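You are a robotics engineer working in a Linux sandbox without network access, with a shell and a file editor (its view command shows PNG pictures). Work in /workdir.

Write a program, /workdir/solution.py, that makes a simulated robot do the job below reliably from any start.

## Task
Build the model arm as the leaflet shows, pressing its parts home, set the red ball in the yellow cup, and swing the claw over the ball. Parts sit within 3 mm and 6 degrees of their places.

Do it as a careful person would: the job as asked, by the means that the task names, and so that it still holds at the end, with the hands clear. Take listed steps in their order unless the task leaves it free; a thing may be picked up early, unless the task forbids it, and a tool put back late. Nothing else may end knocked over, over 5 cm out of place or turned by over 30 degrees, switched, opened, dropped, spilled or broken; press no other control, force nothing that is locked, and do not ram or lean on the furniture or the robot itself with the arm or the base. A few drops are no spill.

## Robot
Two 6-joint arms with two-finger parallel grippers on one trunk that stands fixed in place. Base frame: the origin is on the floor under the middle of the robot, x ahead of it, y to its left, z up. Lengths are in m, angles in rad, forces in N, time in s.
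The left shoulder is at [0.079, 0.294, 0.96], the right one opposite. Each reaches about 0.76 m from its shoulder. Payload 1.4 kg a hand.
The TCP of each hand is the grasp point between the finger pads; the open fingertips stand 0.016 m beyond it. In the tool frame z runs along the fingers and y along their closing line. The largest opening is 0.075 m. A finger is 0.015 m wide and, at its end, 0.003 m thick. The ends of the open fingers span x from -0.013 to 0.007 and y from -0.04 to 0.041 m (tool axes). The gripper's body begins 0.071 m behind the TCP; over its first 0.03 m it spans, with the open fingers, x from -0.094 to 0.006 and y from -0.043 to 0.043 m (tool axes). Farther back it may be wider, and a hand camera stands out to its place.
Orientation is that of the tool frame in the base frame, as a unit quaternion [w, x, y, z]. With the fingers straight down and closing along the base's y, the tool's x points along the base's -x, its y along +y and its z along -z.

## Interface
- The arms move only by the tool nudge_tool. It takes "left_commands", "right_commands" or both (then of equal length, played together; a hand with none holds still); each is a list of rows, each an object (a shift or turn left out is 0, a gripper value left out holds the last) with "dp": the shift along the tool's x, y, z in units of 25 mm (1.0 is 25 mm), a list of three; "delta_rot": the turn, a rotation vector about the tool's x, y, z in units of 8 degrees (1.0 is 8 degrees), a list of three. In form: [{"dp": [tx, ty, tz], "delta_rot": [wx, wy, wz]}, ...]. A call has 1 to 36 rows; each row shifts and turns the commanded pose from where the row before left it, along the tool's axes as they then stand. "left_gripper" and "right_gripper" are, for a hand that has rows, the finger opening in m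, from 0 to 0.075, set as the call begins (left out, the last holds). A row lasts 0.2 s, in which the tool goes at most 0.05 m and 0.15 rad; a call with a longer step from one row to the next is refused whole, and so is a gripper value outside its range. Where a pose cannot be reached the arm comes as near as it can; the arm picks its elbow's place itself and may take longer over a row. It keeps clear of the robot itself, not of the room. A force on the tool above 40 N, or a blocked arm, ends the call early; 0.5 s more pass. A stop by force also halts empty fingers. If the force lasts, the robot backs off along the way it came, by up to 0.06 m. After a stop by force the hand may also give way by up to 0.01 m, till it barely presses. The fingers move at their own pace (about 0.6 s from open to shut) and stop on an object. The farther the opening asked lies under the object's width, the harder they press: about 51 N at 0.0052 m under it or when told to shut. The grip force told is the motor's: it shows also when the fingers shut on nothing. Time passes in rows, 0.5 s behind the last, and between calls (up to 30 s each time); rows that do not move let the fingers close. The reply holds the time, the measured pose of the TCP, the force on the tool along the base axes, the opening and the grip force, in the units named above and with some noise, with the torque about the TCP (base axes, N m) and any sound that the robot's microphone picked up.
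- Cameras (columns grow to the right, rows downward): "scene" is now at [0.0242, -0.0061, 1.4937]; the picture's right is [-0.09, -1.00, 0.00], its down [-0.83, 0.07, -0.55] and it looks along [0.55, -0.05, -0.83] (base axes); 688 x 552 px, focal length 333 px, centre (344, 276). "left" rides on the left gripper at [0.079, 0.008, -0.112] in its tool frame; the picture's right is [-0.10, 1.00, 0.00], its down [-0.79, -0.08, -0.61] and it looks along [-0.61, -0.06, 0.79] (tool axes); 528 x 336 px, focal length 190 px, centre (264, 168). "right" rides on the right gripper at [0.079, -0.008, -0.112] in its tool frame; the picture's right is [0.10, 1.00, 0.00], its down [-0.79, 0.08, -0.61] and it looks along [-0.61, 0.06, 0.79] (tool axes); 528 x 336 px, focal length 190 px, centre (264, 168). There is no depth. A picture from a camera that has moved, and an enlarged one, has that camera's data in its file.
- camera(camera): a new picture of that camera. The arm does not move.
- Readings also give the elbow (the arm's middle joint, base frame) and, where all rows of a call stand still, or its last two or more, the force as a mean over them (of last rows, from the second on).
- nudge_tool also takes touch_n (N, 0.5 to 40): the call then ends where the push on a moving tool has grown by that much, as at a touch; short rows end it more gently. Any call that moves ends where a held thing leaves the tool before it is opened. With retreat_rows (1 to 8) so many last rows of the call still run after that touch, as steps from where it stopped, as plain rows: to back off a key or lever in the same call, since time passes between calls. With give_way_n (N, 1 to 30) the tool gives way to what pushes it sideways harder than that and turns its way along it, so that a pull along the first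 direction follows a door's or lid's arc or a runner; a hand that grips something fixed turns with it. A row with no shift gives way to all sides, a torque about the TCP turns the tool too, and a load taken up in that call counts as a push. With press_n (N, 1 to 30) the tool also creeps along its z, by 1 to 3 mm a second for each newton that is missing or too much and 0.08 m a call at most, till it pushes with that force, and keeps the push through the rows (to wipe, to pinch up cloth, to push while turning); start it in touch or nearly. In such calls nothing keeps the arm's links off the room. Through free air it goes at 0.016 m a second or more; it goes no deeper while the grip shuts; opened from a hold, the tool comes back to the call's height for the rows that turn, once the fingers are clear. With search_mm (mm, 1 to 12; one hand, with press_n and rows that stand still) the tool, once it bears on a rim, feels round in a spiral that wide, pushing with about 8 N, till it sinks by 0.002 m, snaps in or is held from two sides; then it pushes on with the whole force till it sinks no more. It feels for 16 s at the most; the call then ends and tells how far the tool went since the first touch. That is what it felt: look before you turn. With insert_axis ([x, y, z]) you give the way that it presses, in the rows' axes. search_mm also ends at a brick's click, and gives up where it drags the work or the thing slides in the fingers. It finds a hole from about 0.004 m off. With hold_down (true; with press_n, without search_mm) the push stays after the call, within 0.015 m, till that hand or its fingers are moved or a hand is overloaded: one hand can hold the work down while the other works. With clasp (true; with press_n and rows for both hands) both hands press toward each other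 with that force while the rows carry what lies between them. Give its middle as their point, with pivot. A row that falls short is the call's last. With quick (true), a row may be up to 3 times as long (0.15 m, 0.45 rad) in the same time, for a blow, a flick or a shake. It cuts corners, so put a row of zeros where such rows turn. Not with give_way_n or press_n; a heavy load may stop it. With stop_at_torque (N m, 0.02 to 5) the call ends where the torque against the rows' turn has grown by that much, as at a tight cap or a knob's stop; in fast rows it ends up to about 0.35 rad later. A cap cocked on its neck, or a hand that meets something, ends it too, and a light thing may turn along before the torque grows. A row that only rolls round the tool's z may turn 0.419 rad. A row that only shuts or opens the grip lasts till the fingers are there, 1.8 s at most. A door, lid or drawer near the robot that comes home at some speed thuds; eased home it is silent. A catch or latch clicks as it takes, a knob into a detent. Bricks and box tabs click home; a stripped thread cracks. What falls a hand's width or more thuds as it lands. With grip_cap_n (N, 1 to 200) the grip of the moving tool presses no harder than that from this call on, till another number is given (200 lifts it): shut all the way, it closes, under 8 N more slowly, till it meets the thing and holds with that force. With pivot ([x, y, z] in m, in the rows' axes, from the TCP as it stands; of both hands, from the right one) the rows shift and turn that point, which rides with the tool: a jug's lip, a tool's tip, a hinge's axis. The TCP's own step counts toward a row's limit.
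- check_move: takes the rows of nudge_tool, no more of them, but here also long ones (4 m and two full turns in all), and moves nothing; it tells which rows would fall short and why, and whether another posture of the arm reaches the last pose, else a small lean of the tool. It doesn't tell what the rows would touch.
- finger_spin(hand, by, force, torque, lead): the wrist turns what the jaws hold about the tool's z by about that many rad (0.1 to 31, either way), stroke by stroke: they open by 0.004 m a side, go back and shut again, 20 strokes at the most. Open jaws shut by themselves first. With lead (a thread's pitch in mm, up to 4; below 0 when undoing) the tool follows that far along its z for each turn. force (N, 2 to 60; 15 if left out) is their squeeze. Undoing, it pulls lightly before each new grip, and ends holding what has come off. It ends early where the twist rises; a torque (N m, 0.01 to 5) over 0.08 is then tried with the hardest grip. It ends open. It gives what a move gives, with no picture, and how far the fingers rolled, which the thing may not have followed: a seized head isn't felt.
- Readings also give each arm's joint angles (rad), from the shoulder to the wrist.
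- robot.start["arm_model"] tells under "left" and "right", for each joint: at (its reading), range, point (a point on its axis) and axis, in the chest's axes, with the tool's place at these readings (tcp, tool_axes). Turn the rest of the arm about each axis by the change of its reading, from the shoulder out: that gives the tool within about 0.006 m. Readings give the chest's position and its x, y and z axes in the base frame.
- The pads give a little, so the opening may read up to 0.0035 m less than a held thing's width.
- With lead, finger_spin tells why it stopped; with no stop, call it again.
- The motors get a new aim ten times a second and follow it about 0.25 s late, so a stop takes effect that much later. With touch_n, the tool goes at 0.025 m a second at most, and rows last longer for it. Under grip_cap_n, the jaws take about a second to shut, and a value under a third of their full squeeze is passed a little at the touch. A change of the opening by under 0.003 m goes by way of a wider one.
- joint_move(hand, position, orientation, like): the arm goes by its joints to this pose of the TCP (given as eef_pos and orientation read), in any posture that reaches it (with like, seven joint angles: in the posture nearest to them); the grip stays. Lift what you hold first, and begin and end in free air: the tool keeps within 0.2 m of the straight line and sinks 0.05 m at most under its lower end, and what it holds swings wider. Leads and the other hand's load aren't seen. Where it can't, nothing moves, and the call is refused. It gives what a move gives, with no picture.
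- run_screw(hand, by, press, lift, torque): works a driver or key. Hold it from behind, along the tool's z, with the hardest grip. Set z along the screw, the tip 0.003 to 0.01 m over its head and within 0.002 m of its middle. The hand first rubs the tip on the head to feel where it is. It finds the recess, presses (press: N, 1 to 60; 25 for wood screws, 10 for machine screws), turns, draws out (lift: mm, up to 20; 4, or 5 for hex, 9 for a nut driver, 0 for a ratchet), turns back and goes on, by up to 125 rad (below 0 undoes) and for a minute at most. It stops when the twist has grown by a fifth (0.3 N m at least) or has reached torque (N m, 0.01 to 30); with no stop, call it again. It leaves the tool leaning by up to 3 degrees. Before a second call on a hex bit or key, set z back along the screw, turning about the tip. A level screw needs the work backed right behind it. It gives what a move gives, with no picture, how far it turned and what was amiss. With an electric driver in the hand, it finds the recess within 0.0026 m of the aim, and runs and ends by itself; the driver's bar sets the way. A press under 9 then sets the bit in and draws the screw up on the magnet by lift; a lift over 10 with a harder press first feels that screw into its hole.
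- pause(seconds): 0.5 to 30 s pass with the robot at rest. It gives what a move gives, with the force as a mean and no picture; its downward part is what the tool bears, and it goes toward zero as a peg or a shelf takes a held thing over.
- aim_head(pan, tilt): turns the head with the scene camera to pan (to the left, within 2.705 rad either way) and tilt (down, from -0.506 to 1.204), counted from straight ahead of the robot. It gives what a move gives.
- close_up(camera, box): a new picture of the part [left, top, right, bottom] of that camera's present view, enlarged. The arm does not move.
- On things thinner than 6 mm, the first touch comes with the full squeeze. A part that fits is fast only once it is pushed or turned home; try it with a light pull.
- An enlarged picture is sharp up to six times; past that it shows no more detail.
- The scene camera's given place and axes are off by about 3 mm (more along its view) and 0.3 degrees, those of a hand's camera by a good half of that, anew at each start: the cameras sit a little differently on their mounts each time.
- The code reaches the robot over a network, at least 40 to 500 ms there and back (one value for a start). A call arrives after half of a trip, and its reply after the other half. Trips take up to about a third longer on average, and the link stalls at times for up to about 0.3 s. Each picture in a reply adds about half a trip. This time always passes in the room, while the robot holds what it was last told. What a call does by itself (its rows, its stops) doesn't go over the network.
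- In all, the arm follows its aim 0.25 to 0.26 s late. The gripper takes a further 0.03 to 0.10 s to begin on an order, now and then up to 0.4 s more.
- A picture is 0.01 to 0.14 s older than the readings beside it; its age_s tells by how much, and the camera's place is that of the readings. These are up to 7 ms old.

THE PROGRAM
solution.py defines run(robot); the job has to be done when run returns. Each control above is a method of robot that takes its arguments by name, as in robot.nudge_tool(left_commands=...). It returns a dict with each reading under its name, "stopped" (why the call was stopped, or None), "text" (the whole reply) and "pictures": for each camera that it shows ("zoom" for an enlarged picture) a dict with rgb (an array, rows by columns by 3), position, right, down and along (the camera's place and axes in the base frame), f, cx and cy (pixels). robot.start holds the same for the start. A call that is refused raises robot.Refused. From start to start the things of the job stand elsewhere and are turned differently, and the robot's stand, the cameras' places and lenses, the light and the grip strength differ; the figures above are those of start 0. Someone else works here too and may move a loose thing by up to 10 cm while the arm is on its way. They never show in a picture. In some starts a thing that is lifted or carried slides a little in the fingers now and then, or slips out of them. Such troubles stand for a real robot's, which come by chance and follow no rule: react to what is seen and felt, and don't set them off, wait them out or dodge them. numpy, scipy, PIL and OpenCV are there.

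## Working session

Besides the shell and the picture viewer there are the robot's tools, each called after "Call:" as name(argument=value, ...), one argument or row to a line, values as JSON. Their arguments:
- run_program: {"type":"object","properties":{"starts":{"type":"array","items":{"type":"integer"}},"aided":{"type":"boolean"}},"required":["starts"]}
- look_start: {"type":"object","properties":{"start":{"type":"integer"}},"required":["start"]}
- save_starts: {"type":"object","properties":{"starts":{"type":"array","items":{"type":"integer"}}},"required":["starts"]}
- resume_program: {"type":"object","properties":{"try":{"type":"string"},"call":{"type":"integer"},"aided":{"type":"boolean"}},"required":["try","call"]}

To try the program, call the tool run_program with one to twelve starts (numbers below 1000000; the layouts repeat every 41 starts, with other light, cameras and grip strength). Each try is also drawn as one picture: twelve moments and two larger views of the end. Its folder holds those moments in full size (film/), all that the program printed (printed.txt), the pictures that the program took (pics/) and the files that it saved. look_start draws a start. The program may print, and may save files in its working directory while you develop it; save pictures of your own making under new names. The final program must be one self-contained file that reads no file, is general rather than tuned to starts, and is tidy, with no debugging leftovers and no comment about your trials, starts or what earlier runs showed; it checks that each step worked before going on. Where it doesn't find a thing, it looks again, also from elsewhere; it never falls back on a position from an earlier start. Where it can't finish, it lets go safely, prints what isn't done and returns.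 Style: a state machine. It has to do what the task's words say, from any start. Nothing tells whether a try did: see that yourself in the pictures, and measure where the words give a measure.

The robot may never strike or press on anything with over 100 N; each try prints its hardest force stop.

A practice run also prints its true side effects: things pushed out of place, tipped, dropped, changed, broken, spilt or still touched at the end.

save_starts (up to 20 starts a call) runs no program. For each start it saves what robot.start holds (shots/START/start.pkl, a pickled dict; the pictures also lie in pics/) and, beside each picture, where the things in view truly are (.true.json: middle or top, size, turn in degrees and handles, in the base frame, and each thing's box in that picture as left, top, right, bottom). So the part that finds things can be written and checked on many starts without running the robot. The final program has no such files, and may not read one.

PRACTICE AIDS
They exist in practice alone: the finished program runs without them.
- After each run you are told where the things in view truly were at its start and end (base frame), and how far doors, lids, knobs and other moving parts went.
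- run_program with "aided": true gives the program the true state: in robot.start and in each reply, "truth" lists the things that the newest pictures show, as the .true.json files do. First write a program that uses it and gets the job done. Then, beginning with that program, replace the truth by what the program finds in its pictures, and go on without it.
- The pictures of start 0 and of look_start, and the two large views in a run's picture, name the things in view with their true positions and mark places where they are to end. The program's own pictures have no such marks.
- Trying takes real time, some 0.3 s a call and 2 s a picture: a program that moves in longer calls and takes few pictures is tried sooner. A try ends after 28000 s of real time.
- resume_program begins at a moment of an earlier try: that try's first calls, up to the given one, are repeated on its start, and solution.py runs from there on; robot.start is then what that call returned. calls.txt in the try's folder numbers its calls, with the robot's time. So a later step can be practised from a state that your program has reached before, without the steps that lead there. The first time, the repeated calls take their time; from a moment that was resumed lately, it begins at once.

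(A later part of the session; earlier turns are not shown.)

```bash
cd /workdir; cat src/f_arm.py
```

```text
# ---------------------------------------------------------------------------------------------
# One arm: soft joints with friction, whose true angles differ from their readings
# ---------------------------------------------------------------------------------------------

SHOULDER, ELBOW = np.eye(6)[1:3]


class Trouble(Exception):
    """A step did not go as expected; the text says what was seen or felt."""


class Arm:
    """The error of the readings is tracked by a Kalman filter that pictures from the hand correct.

    Its state: a lasting and a passing error of each joint, and the shift of the whole arm.
    """

    CAMERA_PLACE = {"left": (0.079, 0.008, -0.1123), "right": (0.079, -0.008, -0.1123)}
    STIFFNESS = np.array([80, 80, 80, 10, 10, 10.0])
    FRICTION = np.array([12.5, 27, 18, 22, 21, 18]) * 1e-3
    MOST_SAG = np.array([3, 50, 50, 50, 30, 20]) * 1e-3
    FLEX = np.array([0, 0.03, 0.035, 0.07, 0.11, 0.08])
    PLAY = np.array([0.0043, 0, 0, 0, 0, 0])
    JERKINESS = np.array([1.2, 1.5, 1.2, 0.8, 0.8, 0.4])
    LASTING_ERROR = np.array([0.8, 1.0, 1.0, 2.0, 2.0, 2.0]) * DEG
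    PASSING_ERROR = np.array([0.25, 0.35, 0.45, 0.9, 0.9, 0.9]) * DEG
    JITTER = np.array([1.0, 1.0, 1.0, 2.5, 2.5, 2.5]) * 1e-3

    def __init__(self, robot, hand):
        self.robot, self.hand = robot, hand
        self.chain = Chain(robot.start, hand)
        self.error, self.sight = np.zeros(15), np.array(robot.start["pictures"]["scene"]["along"])
        self.forget()
        self.sag = np.array([0, -3, -3, 1, 0, -1]) * 1e-3
        self.band, self.snapped = self.FRICTION.copy(), False
        self.aim = self.read = self.chain.solve(self.told(robot.start))[0]
        self.take(robot.start)
        self.camera = View(robot.start["pictures"][hand])
        self.mount = pose(self.CAMERA_PLACE[hand], self.told(robot.start)[:3, :3].T @ self.camera.T[:3, :3])
        self.load, self.grip = None, None

    def forget(self):
        """The head, by which things are placed, errs most along its line of sight."""
        self.doubt = np.diag(np.r_[self.LASTING_ERROR, self.PASSING_ERROR, [3.5 * MM] * 3] ** 2)
        self.doubt[12:, 12:] += np.outer(self.sight, self.sight) * (8 * MM) ** 2

    def told(self, reply):
        w, *axis = reply[self.hand + "_orientation"]
        return pose(reply[self.hand + "_eef_pos"], rot(unit(np.array(axis, float)) * 2 * np.arctan2(norm(axis), w)))

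    def take(self, reply):
        """Note the pose that the motors tell, and what was heard. The passing error fades with the way gone."""
        self.reply, self.opening = reply, reply[self.hand + "_width"]
        self.snapped = (self.snapped or "snap" in reply["text"]) and "pop" not in reply["text"]
        self.motors = self.chain.solve(shifted(self.told(reply), self.chain.shift))[0]
        strain = self.aim - self.motors
        read = self.motors - self.FLEX * strain - self.PLAY * np.tanh(strain / 0.01)
        way = norm(read - self.read)
        keep = np.repeat([1.0, np.exp(-way), 1.0], [6, 6, 3])
        fresh = (1 - np.exp(-2 * way)) * self.PASSING_ERROR ** 2 + min(way / 0.02, 1) * self.JITTER ** 2
        self.error = keep * self.error
        self.doubt = keep[:, None] * self.doubt * keep + np.diag(np.r_[np.zeros(6), fresh, np.zeros(3)])
        self.read = read

    @property
    def offset(self):
        return self.error[:6] + self.error[6:12]

    @property
    def q(self):
        return self.read + self.offset

    @property
    def T(self):
        return self.chain.forward(self.q)

    @property
    def held(self):
        return self.load.at(self.T @ self.grip)

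    def bodies(self, q, opening):
        """The gripper and the forearm, as obstacles for the other arm."""
        return gripper(self.chain.forward(q), opening) + [Body("limb", LIMB, pose(at)) for at in self.chain.spine(q)]

    def sensitivity(self, point):
        return np.c_[np.tile(self.chain.jacobian(self.q, point), 2), np.eye(6, 3)]

    def scatter(self, point):
        """Covariance of the hand's pose, as a twist about point."""
        slope = self.sensitivity(point)
        return slope @ self.doubt @ slope.T + np.linalg.inv(spread(0.2, 0.05))

    def correct(self, seen, point, covariance):
        """Take in that the hand was seen at a pose, with that covariance about point."""
        scatter = self.scatter(point)
        gain = self.doubt @ self.sensitivity(point).T @ np.linalg.inv(scatter)
        doubt = self.doubt - gain @ (scatter - covariance) @ gain.T
        for _ in range(2):
            move = seen @ inverse(self.T)
            self.believe(self.error + gain @ np.r_[apply(move, point) - point, rotvec(move[:3, :3])], doubt)

    def believe(self, error, doubt):
        self.error, self.doubt = error, doubt
        self.chain.shift, self.chain.bias = error[12:], error[:6]

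    def picture(self, box):
        view = View(self.robot.close_up(camera=self.hand, box=box.tolist())["pictures"]["zoom"])
        view.T = self.T @ self.mount
        return view

    def send(self, aims, opening=None, **options):
        """Play the poses of these joint aims, one row each. Tells why, if the arm did not get there."""
        rows, last = [], self.chain.forward(self.aim)
        for aim in aims:
            start, end = last, self.chain.forward(aim)
            step = gap(start, end)
            count = int(max(norm(step[:3]) / 0.045, norm(step[3:]) / 0.14)) + 1
            for share in np.arange(1, count + 1) / count:
                here = between(start, end, share)
                local = inverse(last) @ here
                rows.append({"dp": (local[:3, 3] / 0.025).tolist(),
                             "delta_rot": (rotvec(local[:3, :3]) / (8 * DEG)).tolist()})
                last = here
        if opening is not None:
            options[self.hand + "_gripper"] = float(np.clip(opening, 0, 0.075))
        self.aim, short = aims[-1], False
        for first in range(0, len(rows), 36):
            self.take(self.robot.nudge_tool(**{self.hand + "_commands": rows[first:first + 36]}, **options))
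            short = short or "out of reach" in self.reply["text"]
            if self.reply["stopped"]:
                break
        stopped = self.reply["stopped"] or (short and np.abs(self.aim - self.motors).max() > 0.055 and "out of reach")
        self.aim = self.motors if stopped else self.aim
        return stopped

    def play(self, aims, opening=None):
        """Aim the joints, as far as they can follow; it is trouble if the arm is stopped."""
        aims = np.clip(aims, self.chain.limits[:, 0] + 0.01, self.chain.limits[:, 1] - 0.01)
        aims[:, 2] = np.maximum(aims[:, 2], 0.42)
        stopped = self.send(aims, opening)
        if stopped:
            raise Trouble(f"the {self.hand} arm was stopped: {stopped}")

    def leads(self, path):
        """For true joint angles, the aims that lead each joint by its friction, and the last way of each."""
        last, side, aims = self.read, np.zeros(6), []
        for goal in np.array(path) - self.offset:
            side = np.where(np.abs(goal - last) < 1e-9, 0, np.clip(side + (goal - last) / 0.0005, -1, 1))
            aims.append(goal + self.sag + self.band * side)
            last = goal
        return aims, side

    def follow(self, path, opening=None):
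        """Go through true joint angles, come to rest without strain, and learn from how far each joint missed."""
        aims, side = self.leads(path)
        begin, goal = self.read, path[-1] - self.offset
        self.play(aims + aims[-1:] * min(len(aims), 2) + [goal + self.sag], opening)
        miss, asked = np.clip(goal - self.read, -0.02, 0.02), (goal - begin) * side
        stuck = (self.read - begin) * side < np.minimum(0.3 * asked, 0.001)
        change = (asked > 0.0012) * np.where(stuck, side * np.clip(asked, 0.002, 0.005), 0.5 * miss)
        self.sag = np.clip(self.sag + 0.6 * change, -self.MOST_SAG, self.MOST_SAG)
        self.band = np.clip(self.band + 0.4 * change * side, 0.5 * self.FRICTION, 1.8 * self.FRICTION)

    def clipped(self, q):
        """The nearest true joint angles that the arm can reach against its friction, short of full stretch."""
        low, high = self.chain.limits.T + self.offset
        return np.clip(q, np.maximum(low + 0.03, np.where(ELBOW, 0.55, -np.inf)), high - 0.03)

    def attainable(self, q):
        """Where the wrist is at a limit, the tool keeps its place and gives up some of its turn."""
        place, q = self.chain.forward(q)[:3, 3], np.r_[q[:3], self.clipped(q)[3:]]
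        for _ in range(2):
            q[:3] += np.linalg.solve(self.chain.jacobian(q)[:3, :3], place - self.chain.forward(q)[:3, 3])
        return q

    def line(self, goal, speed=0.012, start=None):
        """Joint angles along the straight line to a pose."""
        start = self.T if start is None else start
        step = gap(start, goal)
        count = int(max(norm(step[:3]) / speed, norm(step[3:]) / (6 * speed))) + 1
        path, room = self.chain.solve(np.array([between(start, goal, (i + 1) / count) for i in range(count)]))
        if room.min() < -0.08:
            raise Trouble(f"the {self.hand} arm cannot reach that far")
        return np.array([self.attainable(q) for q in path])

    def go(self, goal, speed=0.012, opening=None):
        self.follow(self.line(goal, speed), opening)

    def descend(self, goal):
        """Go gently down to a pose, again if friction keeps the arm short of it. Tells if it got there."""
        for _ in range(3):
            self.go(goal, 0.008)
            if self.T[2, 3] < goal[2, 3] + 7 * MM:
                return True
        return False

    def miss(self, q, goal, local):
        """What is wanting at these joint angles: at a point that rides with the tool, and in turn."""
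        T = self.chain.forward(q)
        return np.r_[apply(goal, local) - apply(T, local), gap(T, goal)[3:]]

    def least_move(self, q, goal, local, within, prices=JERKINESS):
        """The small move toward a pose that is worth making, given that each joint moves in jerks."""
        miss = self.miss(q, goal, local) / within
        slope = self.chain.jacobian(q, apply(goal, local)) / within[:, None]
        best = (np.inf, None)
        for used in itertools.product((0, 1), repeat=6):
            move = np.linalg.solve((slope * used).T @ (slope * used) + 100 * np.eye(6), (slope * used).T @ miss)
            move = (self.clipped(q + move) - q) * used
            cost = ((miss - slope @ move) ** 2).sum() + prices @ used
            best = (cost, move) if cost < best[0] else best
        return best[1]

    def trim(self, goal, within, tries=3):
        """Bring the tool to a pose by small moves."""
        for _ in range(tries):
            move = self.least_move(self.q, goal, np.zeros(3), within)
            if not move.any():
                return
            self.follow([self.q + move])

    def dropped(self, q, local, height):
        """The joint angles at which the shoulder alone has brought a point of the tool to a height."""
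        q = q.copy()
        for _ in range(2):
            point = apply(self.chain.forward(q), local)
            q[1] += (height - point[2]) / self.chain.jacobian(q, point)[2, 1]
        return q

    def line_up(self, goal, local, within, tries=6):
        """Hover so that the shoulder alone will lower the tool onto a pose. Tells how far the tool had to go."""
        height, begin = apply(goal, local)[2], apply(self.T, local)
        for _ in range(tries):
            landed = self.dropped(self.q, local, height)
            hover = landed + self.least_move(landed, goal, local, within, self.JERKINESS * (1 - SHOULDER))
            hover[1] = self.q[1]
            if not 2 * MM < apply(self.chain.forward(hover), local)[2] - height < 9 * MM:
                hover = self.dropped(hover, local, height + 5.5 * MM)
            if np.allclose(hover, self.q):
                break
            self.follow([hover])
        return norm(apply(self.T, local) - begin)

    def bracing(self, point, force):
        """What the aims need on top, for a downward force on a point."""
        return self.chain.jacobian(self.q, point)[:3].T @ (-force * EZ) / self.STIFFNESS

    def lean(self, q, point, force):
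        """Bear down toward q with the shoulder, while the other joints stay stuck where they are."""
        self.play([q - self.offset + self.sag + self.band * SHOULDER + self.bracing(point, force)] * 2)

    def press(self, goal, point, force):
        """Bear down toward a pose with all joints."""
        self.play([self.leads([self.chain.solve(goal)[0]])[0][0] + self.bracing(point, force)] * 2)

    def wiggle(self, goal, point, force, radius):
        """Bear down toward a pose and circle round it, which frees the joints to give way."""
        poses = [shifted(goal, (x, y, 0)) for x, y in [*ring(0, 0, radius, 8)] * 2 + [(0, 0)] * 2]
        self.play(self.leads(self.chain.solve(np.array(poses))[0])[0] + self.bracing(point, force))

    def relax(self, opening=None, rows=1):
        """Aim at where the arm is, so that it bears on nothing."""
        self.play([self.read + self.sag] * rows, opening)

    def jump(self, q):
        """Go by the joints through free air, which also tells exactly what the arm is aiming at."""
        T = shifted(self.chain.forward(q), -self.chain.shift)
        turn = rotvec(T[:3, :3])
        orientation = np.r_[np.cos(norm(turn) / 2), unit(turn) * np.sin(norm(turn) / 2)]
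        reply = self.robot.joint_move(hand=self.hand, position=T[:3, 3].tolist(), orientation=orientation.tolist())
        self.aim = np.array(q, float)
        self.take(reply)
```

```bash
cd /workdir; cat dev/story.sh; sh dev/story.sh 029_start71 | cut -c1-200 | tail -70
```

```text
#!/bin/sh
# story.sh run [from-pattern]: states only, without repeats
grep -E '^(==|!!|>>|  world|Traceback|[A-Za-z]*Error)' runs/$1/log.txt | sed -n "/${2:-==}/,\$p" | grep -v -E 'INSPECT|^>> Trouble|RECOVER|SURVEY|BEGIN' | sed -e 's/ call / #/; s/Trouble: //; s/ is in place./ OK/; s/^>> The/   ok/' | awk '/^(!!|  world)/{k=substr($0,1,48); if(k==p1||k==p2){n++;next}; p2=p1;p1=k; print; next} {if(n)print "   (x" n " repeats)"; n=0; p1="";p2=""; print}' | cut -c1-${W:-170}
  world leaf(630,65,131) boar(445,178,33) ball(445,-420,26) cup(449,153,15) cont(480,328,20) boom(380,250,27) stru(501,87,47) oran(445,240,26) gree(334,-74,15) blue(511,2
== 0 #12 PICK cup R(449,153,5)t30/g58 c0.3 route 1.3
== 56 #24 MOUNT cup R(455,-103,16)t30/g58 c0.3 route 0.3
   ok cup OK
== 77 #38 PICK blue L(511,240,5)t10/g45 c0.2 route 4.0
== 105 #50 STAGE blue L(412,80,5)t10/g45 c0.1 route 3.8
== 122 #61 PICK blue R(414,81,5)t10/g45 c0.2 route 0.4
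== 157 #76 MOUNT blue R(502,-191,16)t11/g45 c0.2 route 0.2
   ok blue motor OK
== 194 #99 PICK controller L(480,328,5)t10/g66 c0.0 route 4.5
== 217 #111 STAGE controller L(412,80,5)t10/g66 c0.1 route 4.5
== 233 #121 PICK controller R(409,80,5)t0/g66 c0.6 route 1.1
== 260 #135 MOUNT controller R(448,-337,16)t1/g58 c0.4 route 0.4
   ok controller OK
== 283 #149 PICK orange L(445,240,5)t10/g45 c0.1 route 3.8
== 308 #160 STAGE orange L(412,80,5)t10/g45 c0.0 route 3.6
== 324 #170 PICK orange R(410,82,5)t0/g45 c0.2 route 0.3
== 357 #184 MOUNT orange R(450,-263,28)t0/g45 c0.1 route 0.1
   ok orange motor OK
== 384 #201 PICK strut R(500,96,5)t38/g38 c0.7 route 2.0
!! the right hand stays 9 mm short of the strut
  world leaf(629,65,131) boar(445,178,33) ball(445,-420,26) boom(380,250,27) stru(500,87,47) gree(334,-74,15) weig(320,94,5) weig(620,-206,6) jaw(376,15,16) jaw(478,-4,17
== 423 #225 EXAMINE  
  world leaf(629,65,131) boar(445,178,33) ball(445,-420,26) boom(380,250,27) gree(334,-74,15) weig(320,94,5) weig(620,-206,6) jaw(376,15,16) jaw(478,-4,17) stru(500,88,47
== 434 #231 PICK strut R(499,96,5)t44/g38 c0.2 route 3.0
== 467 #246 MOUNT strut R(450,-263,60)t45/g38 c0.2 route 0.2
   ok strut OK
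== 497 #267 PICK boom L(380,291,5)t0/g38 c0.2 route 5.0
== 533 #281 STAGE boom L(472,139,5)t0/g38 c0.1 route 4.7
== 546 #291 PICK boom R(471,140,5)t30/g38 c0.0 route 0.9
== 591 #308 MOUNT boom R(430,-248,135)t28/g38 c0.1 route 0.1
!! the strut does not show where it was
  world leaf(629,65,131) boar(445,178,33) ball(445,-420,26) gree(334,-74,15) weig(320,94,5) weig(620,-206,5) jaw(376,14,15) jaw(478,-4,17) missing [] swing 55.0
== 674 #373 MOUNT boom R(430,-248,135)t28/g38 c0.1 route 7.1
!! the boom does not go home
  world leaf(629,65,132) boar(445,178,33) ball(445,-420,26) gree(334,-74,15) weig(320,94,5) weig(620,-206,5) jaw(376,14,15) jaw(478,-4,17) missing [] swing 54.8
== 804 #461 STAGE boom R(385,168,5)t28/g38 c1.0 route 8.2
== 834 #476 PICK boom R(381,176,6)t39/g38 c0.1 route 3.5
== 863 #490 MOUNT boom R(430,-248,135)t38/g38 c0.2 route 0.2
!! the boom does not go home
  world leaf(629,65,132) boar(445,178,33) ball(445,-420,26) gree(334,-74,15) weig(320,94,5) weig(620,-206,5) jaw(376,14,15) jaw(478,-4,17) missing [] swing 53.7
== 992 #579 MOUNT boom R(430,-247,135)t38/g38 c0.2 route 7.2
!! the boom does not go home
  world leaf(629,65,132) boar(445,178,33) ball(445,-420,26) gree(334,-74,15) weig(320,94,5) weig(620,-206,5) jaw(376,14,15) jaw(478,-5,17) missing [] swing 53.1
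== 1130 #669 STAGE boom R(385,156,5)t38/g38 c0.2 route 10.2
== 1160 #682 PICK boom R(385,162,7)t31/g38 c0.1 route 7.0
== 1191 #695 STAGE boom R(385,156,5)t30/g38 c0.1 route 10.2
== 1208 #708 PICK boom R(386,164,6)t30/g38 c0.1 route 7.0
== 1236 #720 STAGE boom R(385,156,5)t30/g38 c0.1 route 10.3
== 1251 #732 PICK boom R(385,156,5)t20/g38 c1.2 route 5.7
!! the right arm was stopped: stopped in row 3 (right hand): the force on the tool passed its limit at 40 N (the readings are from after the stop); the commanded pose is 
  world leaf(629,65,132) boar(445,178,33) ball(445,-420,26) gree(334,-74,15) weig(320,94,5) weig(620,-206,5) jaw(376,14,15) jaw(478,-4,17) boom(393,113,27) missing [] swi
== 1290 #755 EXAMINE  
  world leaf(629,65,132) boar(445,178,33) ball(445,-420,26) gree(334,-74,15) weig(320,94,5) weig(620,-206,5) jaw(376,14,15) jaw(478,-4,17) boom(393,114,27) missing [] swi
== 1301 #761 PICK boom R(386,154,5)t30/g38 c0.1 route 8.0
== 1346 #777 STAGE boom R(472,139,5)t30/g38 c0.1 route 11.7
== 1363 #789 PICK boom R(476,145,5)t30/g38 c0.5 route 8.4
== 1389 #801 STAGE boom R(472,139,5)t30/g38 c0.1 route 11.7
== 1404 #813 PICK boom R(473,139,5)t30/g38 c0.0 route 7.9
== 1432 #826 STAGE boom R(472,139,5)t30/g38 c0.1 route 11.7
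== 1444 #836 PICK boom R(471,141,6)t31/g38 c0.0 route 7.9
== 1475 #851 STAGE boom R(472,139,5)t30/g38 c0.4 route 12.0
== 1490 #863 PICK boom R(473,139,6)t31/g38 c0.0 route 7.9
== 1520 #877 GIVE_UP  
>> Not done: boom, lower counterweight, upper counterweight, green motor, left jaw, right jaw, ball, swinging the claw.
>> calls 893, time 1551, cpu 370
```

```bash
cd /workdir; cat dev/trace.py; cat dev/mount.sh; cat dev/snap.py
```

```text
import pickle,time as _t,sys,traceback
np.set_printoptions(precision=1,suppress=True,linewidth=220)
REC=[]; PICS=[]; NO=[0]; LOGF=open('log.txt','w'); JOB=[None]; NOW=[0.]
def log(*a): print(*a,file=LOGF,flush=True)
def g6(s): return '[%s | %s]'%(' '.join('%.1f'%x for x in s[:3]/MM),' '.join('%.1f'%x for x in s[3:]/DEG))
def heard(r): return [l for l in r['text'].split('\n') if 'out of reach' in l or not l.startswith(('left','right','time','chest','head'))and l.strip()]
_fit=Fit.__init__
def _f(self,views,bodies,others,centre,prior,*a,**k):
    _fit(self,views,bodies,others,centre,prior,*a,**k)
    if hasattr(views[0],'no'):
        who=sys._getframe(1); who=who.f_back if who.f_code.co_name in('locate','fitted','<genexpr>') else who
        log('     fit#%d/%d'%(views[0].no,len(REC)),who.f_code.co_name,bodies[0].name if len(bodies)==1 else len(bodies),g6(self.step),'m%.2f n%d'%(self.match,self.count))
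        REC.append((views[0].no,views[0].T.copy(),[(b.name,self.motion@b.T) for b in bodies],[(b.name,b.T.copy()) for b in others],self.step))
Fit.__init__=_f
_pic=Arm.picture
def _p(self,box):
    v=_pic(self,box); v.no=NO[0]; NO[0]+=1; PICS.append((v.no,self.hand,self.read.copy(),self.aim.copy(),self.mount,v.f,v.centre,self.opening,self.reply['time'])); cv2.imwrite('v%03d.jpg'%v.no,v.rgb[:,:,::-1],[1,95]); return v
Arm.picture=_p
_send=Arm.send; CALLS=[0]
def _s(self,aims,opening=None,**o):
    want=getattr(self,'want',None); self.want=None
    r=_send(self,aims,opening,**o); NOW[0]=self.reply['time']; f=sys._getframe(1); names=[]
    while f and len(names)<3 and f.f_code.co_name not in('_w','run'):
        if f.f_code.co_name not in('follow','_fo','play','_pr','_le','_wi'): names.append(f.f_code.co_name)
        f=f.f_back
    log('   %.0f %s %s n%d'%(NOW[0],self.hand[0],'<'.join(names),len(aims)),'at',(self.T[:3,3]*1000).round(1),'miss '+g6(gap(self.T,self.chain.forward(want))) if want is not None else '','w%.1f'%(self.opening*1000),'F',self.reply[self.hand+'_force'],heard(self.reply) or '')
    return r
Arm.send=_s
_follow=Arm.follow
def _fo(self,path,*a,**k):
    self.want=np.array(path[-1]); return _follow(self,path,*a,**k)
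Arm.follow=_fo
_press=Arm.press
def _pr(self,goal,point,force):
    _press(self,goal,point,force)
    if self.load: log('      press %.0f N'%force,'part-point',((self.held.T[:3,3]-point)*1000).round(1))
Arm.press=_pr
_lean=Arm.lean
def _le(self,q,point,force):
    _lean(self,q,point,force)
    if self.load: log('      lean %.1f N'%force,'part-point',((self.held.T[:3,3]-point)*1000).round(1))
Arm.lean=_le
_wig=Arm.wiggle
def _wi(self,goal,point,force,radius):
    _wig(self,goal,point,force,radius); log('      wiggle %.1f N'%(radius/MM),'part-point',((self.held.T[:3,3]-point)*1000).round(1))
Arm.wiggle=_wi
_seat=Hand.find_seat
def _se(self,step):
    s=_seat(self,step); log('    seat: part is off',g6(gap(s,self.held.T)),'swing %.1f'%(self.world.swing()/DEG),'grip',g6(gap(self.grasp.T,inverse(self.grip)))); return s
Hand.find_seat=_se
def desc(h):
    T=h.T; return '%s(%.0f,%.0f,%.0f)t%.0f/g%.0f%s c%.1f'%(h.arm.hand[0].upper(),*(h.part[:2,3]*1000),(h.part[2,3]-h.arm.world.floor)*1000,np.degrees(np.arccos(-T[2,2])),h.gape*1000,'L' if norm(gap(h.T,h.part@h.grasp.T)[3:])>.02 else '',h.cost)
def snapshot(j):
    w=j.world; return dict(floor=w.floor,bare=np.packbits(w.bare),loose=[(b.name,b.T) for b in w.loose],model={n:(b.name,b.T) for n,b in w.model.items()},clutter=[b.shape.solids[0]['corners'] for b in w.clutter],
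      hands=[dict(load=h.load and h.load.name,grasp=h.grasp and (h.grasp.T,h.grasp.width,h.grasp.fits),**{k:getattr(h,k) for k in('error','doubt','sag','band','aim','read','mount','grip','first_grip','parked','gape','load_match')}) for h in j.hands])
SNAPS=[]
def wrap(name):
    f=getattr(Job,name)
    def _w(self):
        JOB[0]=self; t0=_t.process_time(); r=self.route
        if name=='choose': SNAPS.append((CALLS[0],pickle.dumps(snapshot(self)))); dump()
        else: log('== %.0f call %d'%(NOW[0],CALLS[0]),name.upper(),self.part.name if self.part and name in('pick','stage','hand_over','mount') else '',' '.join(map(desc,r.holds))+' route %.1f'%r.cost if r and name in('pick','stage','hand_over','mount','swing') else '')
        try: return f(self)
        except Exception as e: log('!! %s: %s'%(type(e).__name__,e)); raise
        finally:
            if _t.process_time()-t0>8: log('  (%s cpu %.0fs)'%(name,_t.process_time()-t0))
            if name in('survey','search','verify','examine'): log('  world',' '.join('%s(%.0f,%.0f,%.0f)'%(b.name[:4],*(b.middle-self.world.floor*EZ)*1000) for b in self.world.loose),'missing',self.world.missing(),'swing %.1f'%(self.world.swing()/DEG) if self.world.model else '')
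    setattr(Job,name,_w)
for _n in State:
    if _n is not State.DONE: wrap(_n.name.lower())
def dump(): pickle.dump((REC,PICS,SNAPS),open('rec.pkl','wb'))
_print=print
def print(*a,**k):
    _print(*a,**k)
    if 'file' not in k: _print('>>',*a,file=LOGF,flush=True)
CAP=1400
class Capped(BaseException): pass
class Counting:
    def __init__(s,r): s.r=r; s.start=r.start; s.Refused=r.Refused
    def __getattr__(s,n):
        def call(**k):
            CALLS[0]+=1
            if CALLS[0]>CAP: raise Capped()
            return getattr(s.r,n)(**k)
        return call
def run(robot):
    try: Job(Counting(robot)).run()
    except Capped: print('capped at',CAP)
    except Exception: log(traceback.format_exc()); raise
    finally: dump(); print('calls %d, time %.0f, cpu %.0f'%(CALLS[0],NOW[0],_t.process_time()))
_way=way
def way(arm,goal,scene):
    path=_way(arm,goal,scene); c=[]
    for q in np.r_[[arm.q],path]:
        T=arm.chain.forward(q); c.append((min(scene.hand_clearance(T,arm.opening),scene.arm_clearance(arm.chain,q)),scene.clearance(arm.load.at(T@arm.grip)) if arm.load else 1))
    c=np.array(c)*1000; e=np.minimum(c[0],c[-1])
    if (c.min(0)<np.minimum(e-2,8)).any(): log('  ~~ tight way: hand %.0f load %.0f (ends %.0f %.0f)'%(*c.min(0),*e))
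    return path
#!/bin/sh
# mount.sh RUN CALL : compact story of one mount
awk -v c="call $2 MOUNT" 'index($0,c){p=1;print;next} p&&/^==/{exit} p' runs/$1/log.txt | grep -v "fit#" | cut -c1-150 | awk '/seat:|^      |==|!!|heard|is_fast|grip_an/' | sed 's/^.*heard/ heard/; s/^.*\(go<is_fast\|go<grip_anew\).*miss/ \1/; /relax<is_fast/d; /play.*grip_an/d' | tr '\n' ';' | sed 's/  */ /g; s/part-point//g; s/seat: part is off/\n OFF/g; s/press /p/g; s/lean /l/g; s/wiggle /w/g; s/ N / /g; s/swing [-0-9.]* //g' | cut -c1-${W:-260}; echo
exec(open('dev/vis.py').read())
class R: pass
def desc(h):
    T=h.T; return '%s(%.0f,%.0f,%.0f)t%.0f/g%.0f%s c%.1f'%(h.arm.hand[0].upper(),*(h.part[:2,3]*1000),(h.part[2,3]-.74)*1000,np.degrees(np.arccos(-T[2,2])),h.gape*1000,'L' if norm(gap(h.T,h.part@h.grasp.T)[3:])>.02 else '',h.cost)
def load(run,call=None):
    n=int(run.split('start')[1]); r=R(); r.start=pickle.load(open('shots/%d/start.pkl'%(n if os.path.exists('shots/%d'%n) else 0),'rb'))
    S=pickle.load(open('runs/%s/rec.pkl'%run,'rb'))[2]; sn=pickle.loads([s for c,s in S if call is None or c<=call][-1]); w=World()
    w.floor=sn['floor']; w.loose=[Body(n,KINDS[n].shape,T) for n,T in sn['loose']]; w.model={k:Body(n,KINDS[n].shape,T) for k,(n,T) in sn['model'].items()}
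    for k in sn['clutter']: sh=Shape(); sh.hull(k/MM,'black'); w.clutter.append(Body('clutter',sh.done(),np.eye(4)))
    w.bare=np.unpackbits(sn['bare'])[:w.bare.size].reshape(w.bare.shape)>0 if 'bare' in sn else world(n).bare
    hands=[Hand(r,s,w) for s in('left','right')]; hands[0].partner,hands[1].partner=hands[::-1]
    for h,d in zip(hands,sn['hands']):
        for k,v in d.items():
            if k not in('load','grasp'): setattr(h,k,v)
        h.chain.shift,h.chain.bias=h.error[12:],h.error[:6]
        if d['load']:
            h.load=Body(d['load'],KINDS[d['load']].shape,np.eye(4)); w.carried.append(h.load); T,wd,f=d['grasp']; h.grasp=Grasp(T,wd,0,f)
    return w,hands
def summary(H,arms): return ' '.join('%s %d best %.1f'%(a.hand[0],sum(c[0] is a for c in H),min([h.cost+c[1].cost for c,h in H.items() if c[0] is a]+[99])) for a in arms)
def why(w,arms):
    st=w.to_do()[0]; print(st.name,'seat',(w.seat(st)[:3,3]*1000).round(),'bias',[np.degrees(a.chain.bias).round(1) for a in arms])
    for p in w.loose:
        if p.name==st.kind:
            ro=Router(w,arms,p,st,{}); t=time.time(); P=ro.picks(); M=ro.mounts(ro.clasps); M={c:r.holds[0] for c,r in M.items()}
            rt=ro.from_rest(P,ro.onward)
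            print('  part',(p.middle*1000).round(),'up',p.T[2,:3].round(2),'picks',summary(P,arms),'| mounts',summary(M,arms),'| route %.1f'%rt.cost,'%.0fs'%(time.time()-t))
if __name__=='__main__':
    for a in sys.argv[1:]:
        run,_,c=a.partition(':'); print('##',a); w,arms=load(run,int(c) if c else None); why(w,arms)
```

```bash
cd /workdir; sh dev/mount.sh 029_start71 246;  sh dev/mount.sh 029_start71 308; sh dev/mount.sh 029_start71 373 | head -14; awk '/call 246 MOUNT/{p=1} p&&/call 267/{exit} p' runs/029_start71/log.txt | cut -c1-190
```

```text
== 467 call 246 MOUNT strut R(450,-263,60)t45/g38 c0.2 route 0.2; 
 OFF [6.7 3.2 57.7 | 0.1 -3.2 0.3] grip [0.6 0.0 1.0 | -0.2 -0.9 -0.4]; 
 OFF [-0.5 4.6 16.2 | 1.8 1.5 -0.1] grip [-1.0 -0.1 -0.1 | -0.3 1.5 -0.3]; 
 OFF [2.3 1.1 14.4 | 0.7 1.0 -0.1] grip [-0.7 -0.1 -0.0 | -0.1 1.3 -0.3]; l1.0  [-0.4 0.6 6.5]; l3.0  [-0.1 1.2 3.7]; p2  [0. 1.3 0.5]; p2  [ 0.3 0.5 -0.2]; p4  [0.1 2.2 0.4]; heard: snap']; p6  [ 0.2 0.9 -1.9];

== 591 call 308 MOUNT boom R(430,-248,135)t28/g38 c0.1 route 0.1; 
 OFF [16.9 25.2 59.4 | 0.1 -1.2 -1.0] grip [2.1 -0.2 -4.4 | -0.1 -3.0 -0.0]; 
 OFF [3.7 0.9 20.4 | 0.3 -1.4 0.3] grip [2.4 -0.2 -4.7 | -0.3 -2.7 0.0]; 
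 OFF [2.0 -0.0 17.6 | 0.5 -0.9 0.4] grip [2.4 -0.2 -4.5 | -0.3 -2.3 0.0]; l1.0  [ 0.6 0. 11.2]; l3.0  [ 0.8 0.3 10.8]; w1.2  [ 1.4 0.8 11.5]; w2.4  [ 2.8 -1.2 11.5]; 
 OFF [3.0 -0.7 11.7 | 0.3 -0.8 -0.7] grip [2.3 -0.3 -4.2 | -0.2 -2.1 0.1]; 
 OFF [1.5 -1.5 12.9 | -0.3 -0.5 -0.8] grip [2.8 -0.2 -4.6 | -0.3 -2.5 0.1]; 
 OFF [0.4 -0.0 12.8 | -0.3 -0.5 0.3] grip [2.4 -0.2 -4.7 | -0.2 -2.9 0.1]; l1.0  [ 0.2 0.5 11.5]; l3.0  [ 0.5 0.1 11.2]; w1.2  [ 1.5 1.3 11.5]; w2.4  [ 3.3 -0.7 11.7]; 
 OFF [3.0 -0.4 11.6 | 0.7 -0.4 0.8] grip [2.7 -0.2 -4.3 | 0.0 -2.0 0.0]; 
 OFF [1.9 -0.4 15.4 | 1.0 -0.1 -0.6] grip [3.0 -0.2 -3.7 | 0.0 -1.4 0.0]; 
 OFF [2.8 0.3 16.6 | 0.8 -0.8 1.5] grip [3.0 -0.2 -4.4 | -0.1 -2.2 0.1]; 
 OFF [1.3 -0.2 16.8 | 0.5 -1.1 0.3] grip [2.6 -0.2 -4.7 | -0.3 -2.7 0.2]; 
 OFF [2.8 0.4 17.2 | 0.6 -1.6 -0.3] grip [2.5 -0.3 -4.8 | -0.3 -2.9 0.3]; l1.0  [ 0.1 0.9 11.4]; l3.0  [ 0.3 0.2 11.2]; w1.2  [ 2.3 -1. 11.6]; w2.4  [ 2.9 -1.4 11.5]; 
 OFF [4.8 -0.5 12.3 | -0.1 -1.5 0.2] grip [2.5 -0.2 -4.7 | -0.1 -3.3 0.3];!! Trouble: the strut does not show where it was;

== 674 call 373 MOUNT boom R(430,-248,135)t28/g38 c0.1 route 7.1; 
 OFF [13.9 25.5 50.9 | 0.0 -0.4 0.1] grip [1.9 -0.2 -4.1 | 0.1 -2.7 0.2]; 
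 OFF [1.0 0.7 15.6 | -0.1 -0.7 -0.7] grip [2.3 -0.3 -4.8 | -0.2 -2.8 0.3]; l1.0  [ 0.8 -0.6 11.3]; l3.0  [ 0.9 -0.5 11.2]; w1.2  [ 2.5 -0.3 11.8]; w2.4  [ 3.2 -0.8 11.7]; 
 OFF [2.7 -0.2 11.9 | 0.1 -1.2 1.3] grip [2.5 -0.2 -4.7 | -0.1 -2.9 0.3]; 
 OFF [0.7 0.1 15.4 | 0.1 -0.9 -0.4] grip [2.3 -0.2 -4.6 | -0.1 -2.8 0.3]; l1.0  [ 0.2 -2.1 11.2]; l3.0  [ 0.3 -1.6 11.1]; w1.2  [ 1.1 -1.1 11.2]; w2.4  [ 2. -1.1 11.2]; 
 OFF [2.1 -0.0 11.9 | 0.1 -0.4 -0.4] grip [2.4 -0.3 -4.6 | -0.0 -2.5 0.3]; 
 OFF [1.6 0.2 16.2 | -0.3 -0.6 -1.2] grip [2.5 -0.2 -4.8 | -0.1 -2.9 0.3]; 
 OFF [1.7 0.7 16.5 | -0.1 -0.8 2.3] grip [2.0 -0.2 -4.6 | -0.1 -3.0 0.4]; l1.0  [ 0.2 0.1 11.5]; l3.0  [ 0.3 0.4 11.4]; w1.2  [ 2.7 -0.7 11.6]; w2.4  [ 3.6 -0.3 11.6]; 
 OFF [5.4 -0.9 12.3 | 0.3 -0.8 0.1] grip [2.5 -0.3 -4.8 | -0.2 -3.0 0.4]; 
 OFF [4.6 -1.1 11.9 | 1.1 0.0 0.1] grip [2.8 -0.3 -3.8 | -0.0 -1.9 0.3]; 
 OFF [-0.3 -0.1 15.0 | 0.4 0.6 0.3] grip [2.8 -0.3 -3.9 | -0.1 -1.8 0.3]; l1.0  [ 0.5 -1. 10.9]; l3.0  [ 0.6 -1.1 10.7]; w1.2  [ 2.5 -0.7 10.7]; w2.4  [ 2.9 1.2 11.2]; 
 OFF [1.6 1.1 12.3 | -0.0 -1.4 0.1] grip [2.7 -0.3 -4.7 | -0.1 -2.9 0.3]; 
 OFF [5.7 2.6 17.9 | 0.6 -1.7 0.2] grip [2.5 -0.2 -4.3 | 0.1 -2.4 0.3]; 
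 OFF [2.0 1.3 16.1 | 1.0 -0.3 -0.1] grip [3.3 -0.2 -3.7 | -0.0 -1.6 0.3]; l1.0  [ 0.2 -0.6 10.1]; l3.0  [ 0.2 -0.1 9.9]; w1.2  [ 1. -0.5 10.3]; w2.4  [ 2.4 -0.5 10.2]; 
== 467 call 246 MOUNT strut R(450,-263,60)t45/g38 c0.2 route 0.2
   475 r travel<hover<fit_part n22 at [ 446.9 -256.4  897. ] miss [-3.3 -1.5 -5.9 | -0.7 1.5 0.1] w19.0 F [0.4, -0.2, -0.5] 
     fit#65/184 find_load strut [0.7 -0.5 -0.8 | -1.4 -1.4 0.4] m0.87 n126
     fit#65/185 find_self 5 [-0.8 -2.5 -0.6 | -0.1 0.2 -0.6] m0.87 n670
     fit#65/186 find_tower 2 [-0.1 0.1 0.1 | 0.0 0.0 0.2] m0.94 n207
     fit#65/187 find_self 6 [0.1 0.0 0.1 | 0.0 0.1 -0.0] m0.88 n828
     fit#65/188 find_seat orange [-0.2 0.2 0.2 | -0.0 -0.0 0.0] m0.92 n152
    seat: part is off [6.7 3.2 57.7 | 0.1 -3.2 0.3] swing 54.6 grip [0.6 0.0 1.0 | -0.2 -0.9 -0.4]
   478 r go<descend<align n9 at [ 444.  -253.9  855.6] miss [0.2 -2.7 0.4 | -0.2 -0.6 -0.1] w19.0 F [1.3, 1.4, -1.4] 
     fit#66/189 find_load strut [-0.7 0.4 0.4 | 0.0 0.5 0.4] m0.82 n117
     fit#66/190 find_self 5 [-0.7 1.0 -0.2 | -0.0 0.1 0.2] m0.85 n784
     fit#66/191 find_tower 2 [0.1 -0.0 0.2 | 0.1 0.0 0.0] m0.92 n209
     fit#66/192 find_self 6 [-0.0 0.0 0.0 | -0.0 0.0 -0.0] m0.85 n920
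     fit#66/193 find_seat orange [0.1 -0.1 0.5 | 0.1 -0.0 -0.0] m0.88 n135
    seat: part is off [-0.5 4.6 16.2 | 1.8 1.5 -0.1] swing 54.6 grip [-1.0 -0.1 -0.1 | -0.3 1.5 -0.3]
   479 r line_up<align<fit_part n3 at [ 444.8 -257.4  853.2] miss [2.2 -0.6 1.7 | 0.1 -0.6 -0.2] w19.0 F [-0.3, -1.3, -0.2] 
   481 r line_up<align<fit_part n3 at [ 445.  -258.1  853.6] miss [1.7 0.2 0.8 | -0.2 -0.6 -0.1] w19.0 F [1.4, 0.0, -0.8] 
   482 r line_up<align<fit_part n3 at [ 448.1 -258.7  855. ] miss [-1.1 0.8 -0.4 | -0.0 0.4 0.2] w19.0 F [-0.1, -0.4, -0.7] 
   483 r line_up<align<fit_part n3 at [ 446.8 -258.6  854.4] miss [-0.0 0.4 -0.3 | -0.1 -0.1 0.1] w19.0 F [1.1, 0.8, 0.2] 
   484 r line_up<align<fit_part n3 at [ 446.9 -258.3  854.3] miss [0.1 -0.1 0.1 | 0.1 -0.1 -0.2] w19.0 F [-0.1, 1.2, -1.2] 
     fit#67/194 find_load strut [-0.5 0.2 0.2 | 0.0 0.2 0.3] m0.80 n120
     fit#67/195 find_load strut [1.8 -1.2 -0.2 | -0.3 -0.3 0.2] m0.82 n122
     fit#67/196 find_load strut [-1.8 1.3 0.1 | -0.2 -0.4 0.1] m0.79 n120
     fit#67/197 find_self 5 [-0.0 -0.7 0.2 | -0.1 -0.1 -0.2] m0.84 n788
     fit#67/198 find_tower 2 [-0.0 -0.1 0.2 | 0.1 0.0 0.1] m0.89 n208
     fit#67/199 find_self 6 [-0.0 -0.0 0.1 | 0.1 0.0 0.0] m0.84 n923
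     fit#67/200 find_seat orange [0.1 -0.2 0.5 | 0.0 0.0 -0.1] m0.85 n136
    seat: part is off [2.3 1.1 14.4 | 0.7 1.0 -0.1] swing 54.7 grip [-0.7 -0.1 -0.0 | -0.1 1.3 -0.3]
   486 r line_up<align<fit_part n3 at [ 446.9 -258.   854. ] miss [-0.2 0.1 -0.0 | -0.2 0.2 0.3] w19.0 F [-0.8, 0.6, -2.0] 
   487 r lean<find_pegs<fit_part n2 at [ 445.  -257.7  846.2]  w19.0 F [-0.5, 0.0, 2.2] 
      lean 1.0 N part-point [-0.4  0.6  6.5]
   488 r lean<find_pegs<fit_part n2 at [ 445.4 -257.2  843.3]  w19.0 F [1.1, -0.1, 2.8] 
      lean 3.0 N part-point [-0.1  1.2  3.7]
   489 r press<press_home<fit_part n2 at [ 444.  -257.   839.9]  w19.0 F [4.5, 0.1, -0.7] 
      press 2 N part-point [0.  1.3 0.5]
   490 r press<press_home<fit_part n2 at [ 444.3 -257.8  839.3]  w19.0 F [0.6, 2.5, 2.8] 
      press 2 N part-point [ 0.3  0.5 -0.2]
   491 r press<press_home<fit_part n2 at [ 444.  -256.3  839.8]  w19.0 F [5.2, 1.8, -0.7] 
      press 4 N part-point [0.1 2.2 0.4]
   492 r press<press_home<fit_part n2 at [ 444.3 -257.4  837.5]  w19.0 F [-5.9, -1.3, 7.5] ['heard: snap']
      press 6 N part-point [ 0.2  0.9 -1.9]
   493 r relax<press_home<fit_part n2 at [ 443.9 -257.5  838.5]  w19.0 F [-3.0, 0.0, 0.9] 
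   494 r let_go<fit_part<mount n1 at [ 443.8 -257.1  838.6]  w38.0 F [0.1, -0.1, -1.2] 
   497 r go<fit_part<mount n9 at [ 426.7 -246.1  881.4] miss [0.2 1.8 -1.7 | 0.1 0.7 0.2] w38.0 F [-1.0, -0.2, -0.6] 
== 497 call 266 INSPECT  
     fit#68/201 find_self 5 [-0.3 0.5 -0.5 | 0.1 -0.0 0.0] m0.85 n875
     fit#68/202 find_tower 3 [-0.1 -0.1 0.2 | 0.1 0.0 0.0] m0.87 n422
     fit#68/203 find_self 7 [0.0 -0.1 0.1 | 0.1 0.1 0.0] m0.84 n980
     fit#68/204 inspect strut [0.3 -0.2 -0.1 | 0.3 0.1 -0.1] m0.90 n205
     fit#68/205 inspect strut [0.4 -0.2 -0.1 | 0.2 -0.0 -0.1] m0.90 n205
     fit#68/206 inspect strut [0.4 0.6 6.2 | 0.9 0.7 1.0] m0.42 n206
>> The strut is in place.
  (choose cpu 11s)
```

```bash
cd /workdir; ls runs/029_start71 | grep -v '^v[0-9]' | head; ls runs/029_start71/film; awk '/call 308 MOUNT/{p=1} p&&/call 373/{exit} p' runs/029_start71/log.txt | cut -c1-170 | head -90
```

```text
calls.txt
film
film.png
log.txt
pics
printed.txt
rec.pkl
solution.py
00_0s.png
01_67s.png
02_143s.png
03_213s.png
04_314s.png
05_424s.png
06_674s.png
07_849s.png
08_993s.png
09_1131s.png
10_1359s.png
11_1552s.png
== 591 call 308 MOUNT boom R(430,-248,135)t28/g38 c0.1 route 0.1
   597 r travel<hover<fit_part n17 at [ 440.5 -218.9  950.8] miss [0.7 0.6 -5.9 | -0.3 0.4 0.5] w19.2 F [-0.7, 0.2, -1.5] 
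     fit#80/234 find_load boom [0.4 -0.5 3.1 | -1.7 -1.9 0.0] m0.60 n196
     fit#80/235 find_load boom [2.6 -1.9 -0.9 | -0.4 -0.1 -0.0] m0.68 n194
     fit#80/236 find_load boom [1.7 -1.5 1.5 | 0.1 0.3 0.1] m0.68 n195
     fit#80/237 find_self 5 [-0.6 -1.4 -0.8 | -0.3 0.2 0.1] m0.73 n544
     fit#80/238 find_tower 3 [0.4 -0.2 0.1 | 0.0 -0.0 0.3] m0.67 n282
     fit#80/239 find_self 7 [0.3 -0.3 0.0 | 0.1 0.1 0.0] m0.72 n639
     fit#80/240 find_seat strut [0.2 -0.1 -0.1 | -0.1 -0.1 0.0] m0.79 n207
    seat: part is off [16.9 25.2 59.4 | 0.1 -1.2 -1.0] swing 55.0 grip [2.1 -0.2 -4.4 | -0.1 -3.0 -0.0]
   600 r go<descend<align n10 at [ 426.7 -242.8  911.9] miss [-1.9 0.2 -3.5 | -0.1 0.7 0.1] w19.2 F [-0.1, -0.6, 1.0] 
     fit#81/241 find_load boom [0.6 -0.8 3.4 | -1.5 -1.6 -0.0] m0.67 n197
     fit#81/242 find_load boom [5.0 -3.5 -0.9 | -0.1 0.2 0.1] m0.73 n193
     fit#81/243 find_load boom [1.1 -0.9 1.4 | -0.1 0.1 0.1] m0.71 n194
     fit#81/244 find_self 5 [-0.3 -1.1 -0.6 | 0.0 0.0 -0.2] m0.82 n850
     fit#81/245 find_tower 3 [-0.2 0.0 -0.1 | 0.0 0.0 -0.5] m0.70 n169
     fit#81/246 find_self 7 [-0.0 -0.2 -0.1 | 0.1 -0.0 0.0] m0.82 n712
     fit#81/247 find_seat strut [0.0 0.1 -0.1 | 0.1 -0.0 0.2] m0.91 n48
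    seat: part is off [3.7 0.9 20.4 | 0.3 -1.4 0.3] swing 54.4 grip [2.4 -0.2 -4.7 | -0.3 -2.7 0.0]
   602 r go<descend<align n3 at [ 425.8 -241.7  909.9] miss [-1.1 -0.3 -1.7 | -0.1 0.3 -0.2] w19.2 F [-0.3, -0.3, 0.1] 
     fit#82/248 find_load boom [0.6 -0.8 3.2 | -1.3 -1.2 -0.0] m0.60 n192
     fit#82/249 find_load boom [1.8 -1.3 -0.6 | -0.6 -0.2 -0.1] m0.67 n192
     fit#82/250 find_load boom [0.2 -0.4 1.6 | -0.3 -0.1 0.0] m0.67 n192
     fit#82/251 find_self 5 [0.2 0.5 0.0 | 0.0 -0.0 0.2] m0.85 n822
     fit#82/252 find_tower 3 [0.2 0.1 0.0 | -0.0 0.0 -0.4] m0.67 n130
     fit#82/253 find_self 7 [0.0 0.0 -0.1 | -0.0 -0.0 0.0] m0.84 n685
     fit#82/254 find_seat strut [0.4 0.5 -0.0 | 0.0 -0.0 0.0] m0.00 n11
    seat: part is off [2.0 -0.0 17.6 | 0.5 -0.9 0.4] swing 54.0 grip [2.4 -0.2 -4.5 | -0.3 -2.3 0.0]
   603 r line_up<align<fit_part n3 at [ 422.7 -241.2  909.1] miss [2.4 -0.7 0.7 | 0.1 -0.5 -0.2] w19.2 F [-0.5, 0.5, 0.3] 
   604 r line_up<align<fit_part n3 at [ 427.7 -241.7  910.1] miss [-2.7 -0.1 -0.4 | -0.2 0.5 0.2] w19.2 F [-0.4, -0.6, -0.2] 
   606 r line_up<align<fit_part n3 at [ 426.4 -241.2  910. ] miss [-1.4 -0.6 -0.5 | -0.0 0.4 -0.1] w19.2 F [0.4, 0.2, -0.6] 
   607 r line_up<align<fit_part n3 at [ 425.4 -241.6  909.7] miss [-0.4 0.1 -0.1 | 0.1 0.1 0.1] w19.2 F [-0.2, -1.8, -0.2] 
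   608 r lean<find_pegs<fit_part n2 at [ 424.5 -242.1  903.7]  w19.2 F [-3.5, -2.0, 3.7] 
      lean 1.0 N part-point [ 0.6  0.  11.2]
   609 r lean<find_pegs<fit_part n2 at [ 424.7 -241.9  903.4]  w19.2 F [-4.3, -2.0, 7.4] 
      lean 3.0 N part-point [ 0.8  0.3 10.8]
   613 r wiggle<find_pegs<fit_part n18 at [ 425.1 -241.1  903.8]  w19.2 F [-0.5, -0.6, 4.3] 
      wiggle 1.2 N part-point [ 1.4  0.8 11.5]
   617 r wiggle<find_pegs<fit_part n18 at [ 426.4 -243.3  903.9]  w19.2 F [0.7, 0.1, 5.5] 
      wiggle 2.4 N part-point [ 2.8 -1.2 11.5]
   618 r relax<fit_part<mount n1 at [ 426.2 -244.   904.1]  w19.2 F [1.3, 0.6, 2.3] 
     fit#83/255 find_load boom [0.5 -0.7 2.9 | -1.1 -1.2 -0.1] m0.62 n195
     fit#83/256 find_load boom [3.9 -2.8 -0.3 | -0.6 -0.3 0.0] m0.66 n196
     fit#83/257 find_load boom [0.7 -0.6 2.0 | -0.5 -0.3 0.0] m0.69 n195
     fit#83/258 find_self 5 [-0.2 -0.9 -0.2 | -0.1 0.0 -0.2] m0.88 n862
     fit#83/259 find_tower 3 [0.2 0.0 -0.1 | -0.0 0.0 0.9] m0.76 n105
     fit#83/260 find_self 7 [0.0 0.0 -0.1 | -0.0 -0.0 -0.0] m0.88 n679
     fit#83/261 find_seat strut [0.7 0.9 -0.0 | 0.0 -0.0 -0.1] m0.00 n18
    seat: part is off [3.0 -0.7 11.7 | 0.3 -0.8 -0.7] swing 54.9 grip [2.3 -0.3 -4.2 | -0.2 -2.1 0.1]
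   620 r go<fit_part<mount n3 at [ 424.7 -243.5  905.2] miss [1.7 0.3 3.5 | 0.2 -0.6 -0.1] w19.2 F [0.4, 0.0, -0.9] 
     fit#84/262 find_load boom [0.9 -1.0 3.3 | -1.5 -1.4 -0.1] m0.61 n193
     fit#84/263 find_load boom [1.8 -1.3 -0.7 | -0.6 -0.3 -0.1] m0.66 n192
     fit#84/264 find_load boom [1.0 -0.9 1.4 | -0.3 0.0 0.0] m0.67 n195
     fit#84/265 find_self 5 [0.1 0.0 0.1 | -0.0 -0.0 0.1] m0.88 n844
     fit#84/266 find_tower 3 [-0.1 0.2 -0.1 | 0.0 -0.0 0.0] m0.88 n65
     fit#84/267 find_self 7 [-0.0 -0.0 -0.0 | 0.0 -0.0 0.0] m0.88 n639
     fit#84/268 find_seat strut [0.0 0.0 0.0 | 0.0 0.0 0.0] m0.00 n0
    seat: part is off [1.5 -1.5 12.9 | -0.3 -0.5 -0.8] swing 55.0 grip [2.8 -0.2 -4.6 | -0.3 -2.5 0.1]
   622 r line_up<align<fit_part n3 at [ 423.7 -242.1  904.9] miss [0.1 0.0 -0.1 | 0.1 0.1 -0.2] w19.2 F [-0.4, -0.4, -1.2] 
     fit#85/269 find_load boom [0.6 -0.7 3.4 | -1.6 -1.8 -0.1] m0.65 n191
     fit#85/270 find_load boom [1.6 -1.1 -0.9 | -0.5 -0.1 -0.1] m0.65 n192
     fit#85/271 find_load boom [-1.3 0.8 1.4 | -0.3 -0.1 -0.0] m0.67 n193
     fit#85/272 find_self 5 [-0.1 0.4 0.0 | 0.1 0.0 0.1] m0.88 n846
     fit#85/273 find_tower 3 [0.1 0.1 -0.0 | 0.0 -0.0 0.0] m0.87 n67
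     fit#85/274 find_self 7 [0.0 0.0 -0.1 | -0.0 -0.0 0.0] m0.88 n639
     fit#85/275 find_seat strut [0.0 0.0 0.0 | 0.0 0.0 0.0] m0.00 n0
    seat: part is off [0.4 -0.0 12.8 | -0.3 -0.5 0.3] swing 55.0 grip [2.4 -0.2 -4.7 | -0.2 -2.9 0.1]
   623 r lean<find_pegs<fit_part n2 at [ 423.5 -242.   903.7]  w19.2 F [-3.5, -0.8, 3.7] 
      lean 1.0 N part-point [ 0.2  0.5 11.5]
   624 r lean<find_pegs<fit_part n2 at [ 423.8 -242.4  903.4]  w19.2 F [-3.9, -1.5, 6.4] 
      lean 3.0 N part-point [ 0.5  0.1 11.2]
   628 r wiggle<find_pegs<fit_part n18 at [ 424.7 -241.3  903.7]  w19.2 F [-0.6, -0.2, 5.2] 
      wiggle 1.2 N part-point [ 1.5  1.3 11.5]
   632 r wiggle<find_pegs<fit_part n18 at [ 426.5 -243.2  903.9]  w19.2 F [0.5, 0.1, 5.8] 
      wiggle 2.4 N part-point [ 3.3 -0.7 11.7]
   633 r relax<fit_part<mount n1 at [ 426.2 -242.5  904.2]  w19.2 F [0.4, -0.2, 1.2] 
     fit#86/276 find_load boom [0.9 -0.9 2.9 | -0.9 -1.2 -0.0] m0.59 n194
     fit#86/277 find_load boom [4.7 -3.2 -0.4 | -0.5 -0.5 0.0] m0.70 n193
     fit#86/278 find_load boom [0.9 -0.8 1.9 | -0.5 -0.6 0.0] m0.69 n195
     fit#86/279 find_self 5 [-0.1 0.3 -0.1 | 0.1 0.0 0.0] m0.88 n845
     fit#86/280 find_tower 3 [0.2 0.1 0.0 | -0.0 0.0 -0.6] m0.78 n130
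     fit#86/281 find_self 7 [0.0 0.1 -0.0 | -0.0 -0.0 -0.0] m0.88 n692
     fit#86/282 find_seat strut [0.5 0.6 -0.0 | 0.0 -0.0 0.0] m0.00 n16
    seat: part is off [3.0 -0.4 11.6 | 0.7 -0.4 0.8] swing 54.4 grip [2.7 -0.2 -4.3 | 0.0 -2.0 0.0]
   635 r go<fit_part<mount n3 at [ 424.5 -242.9  908.9] miss [1.8 0.1 -0.2 | -0.0 0.3 -0.1] w19.2 F [-0.5, 0.5, -0.6] 
     fit#87/283 find_load boom [1.2 -1.1 2.4 | -0.5 -0.8 -0.1] m0.64 n193
     fit#87/284 find_load boom [1.6 -1.1 0.3 | -1.2 -1.3 -0.1] m0.69 n192
     fit#87/285 find_load boom [0.7 -0.7 2.4 | -0.9 -1.0 -0.0] m0.68 n195
     fit#87/286 find_self 5 [-0.0 0.2 0.2 | -0.0 -0.0 0.1] m0.87 n827
     fit#87/287 find_tower 3 [-0.0 0.0 -0.2 | 0.0 -0.0 1.3] m0.73 n89
```

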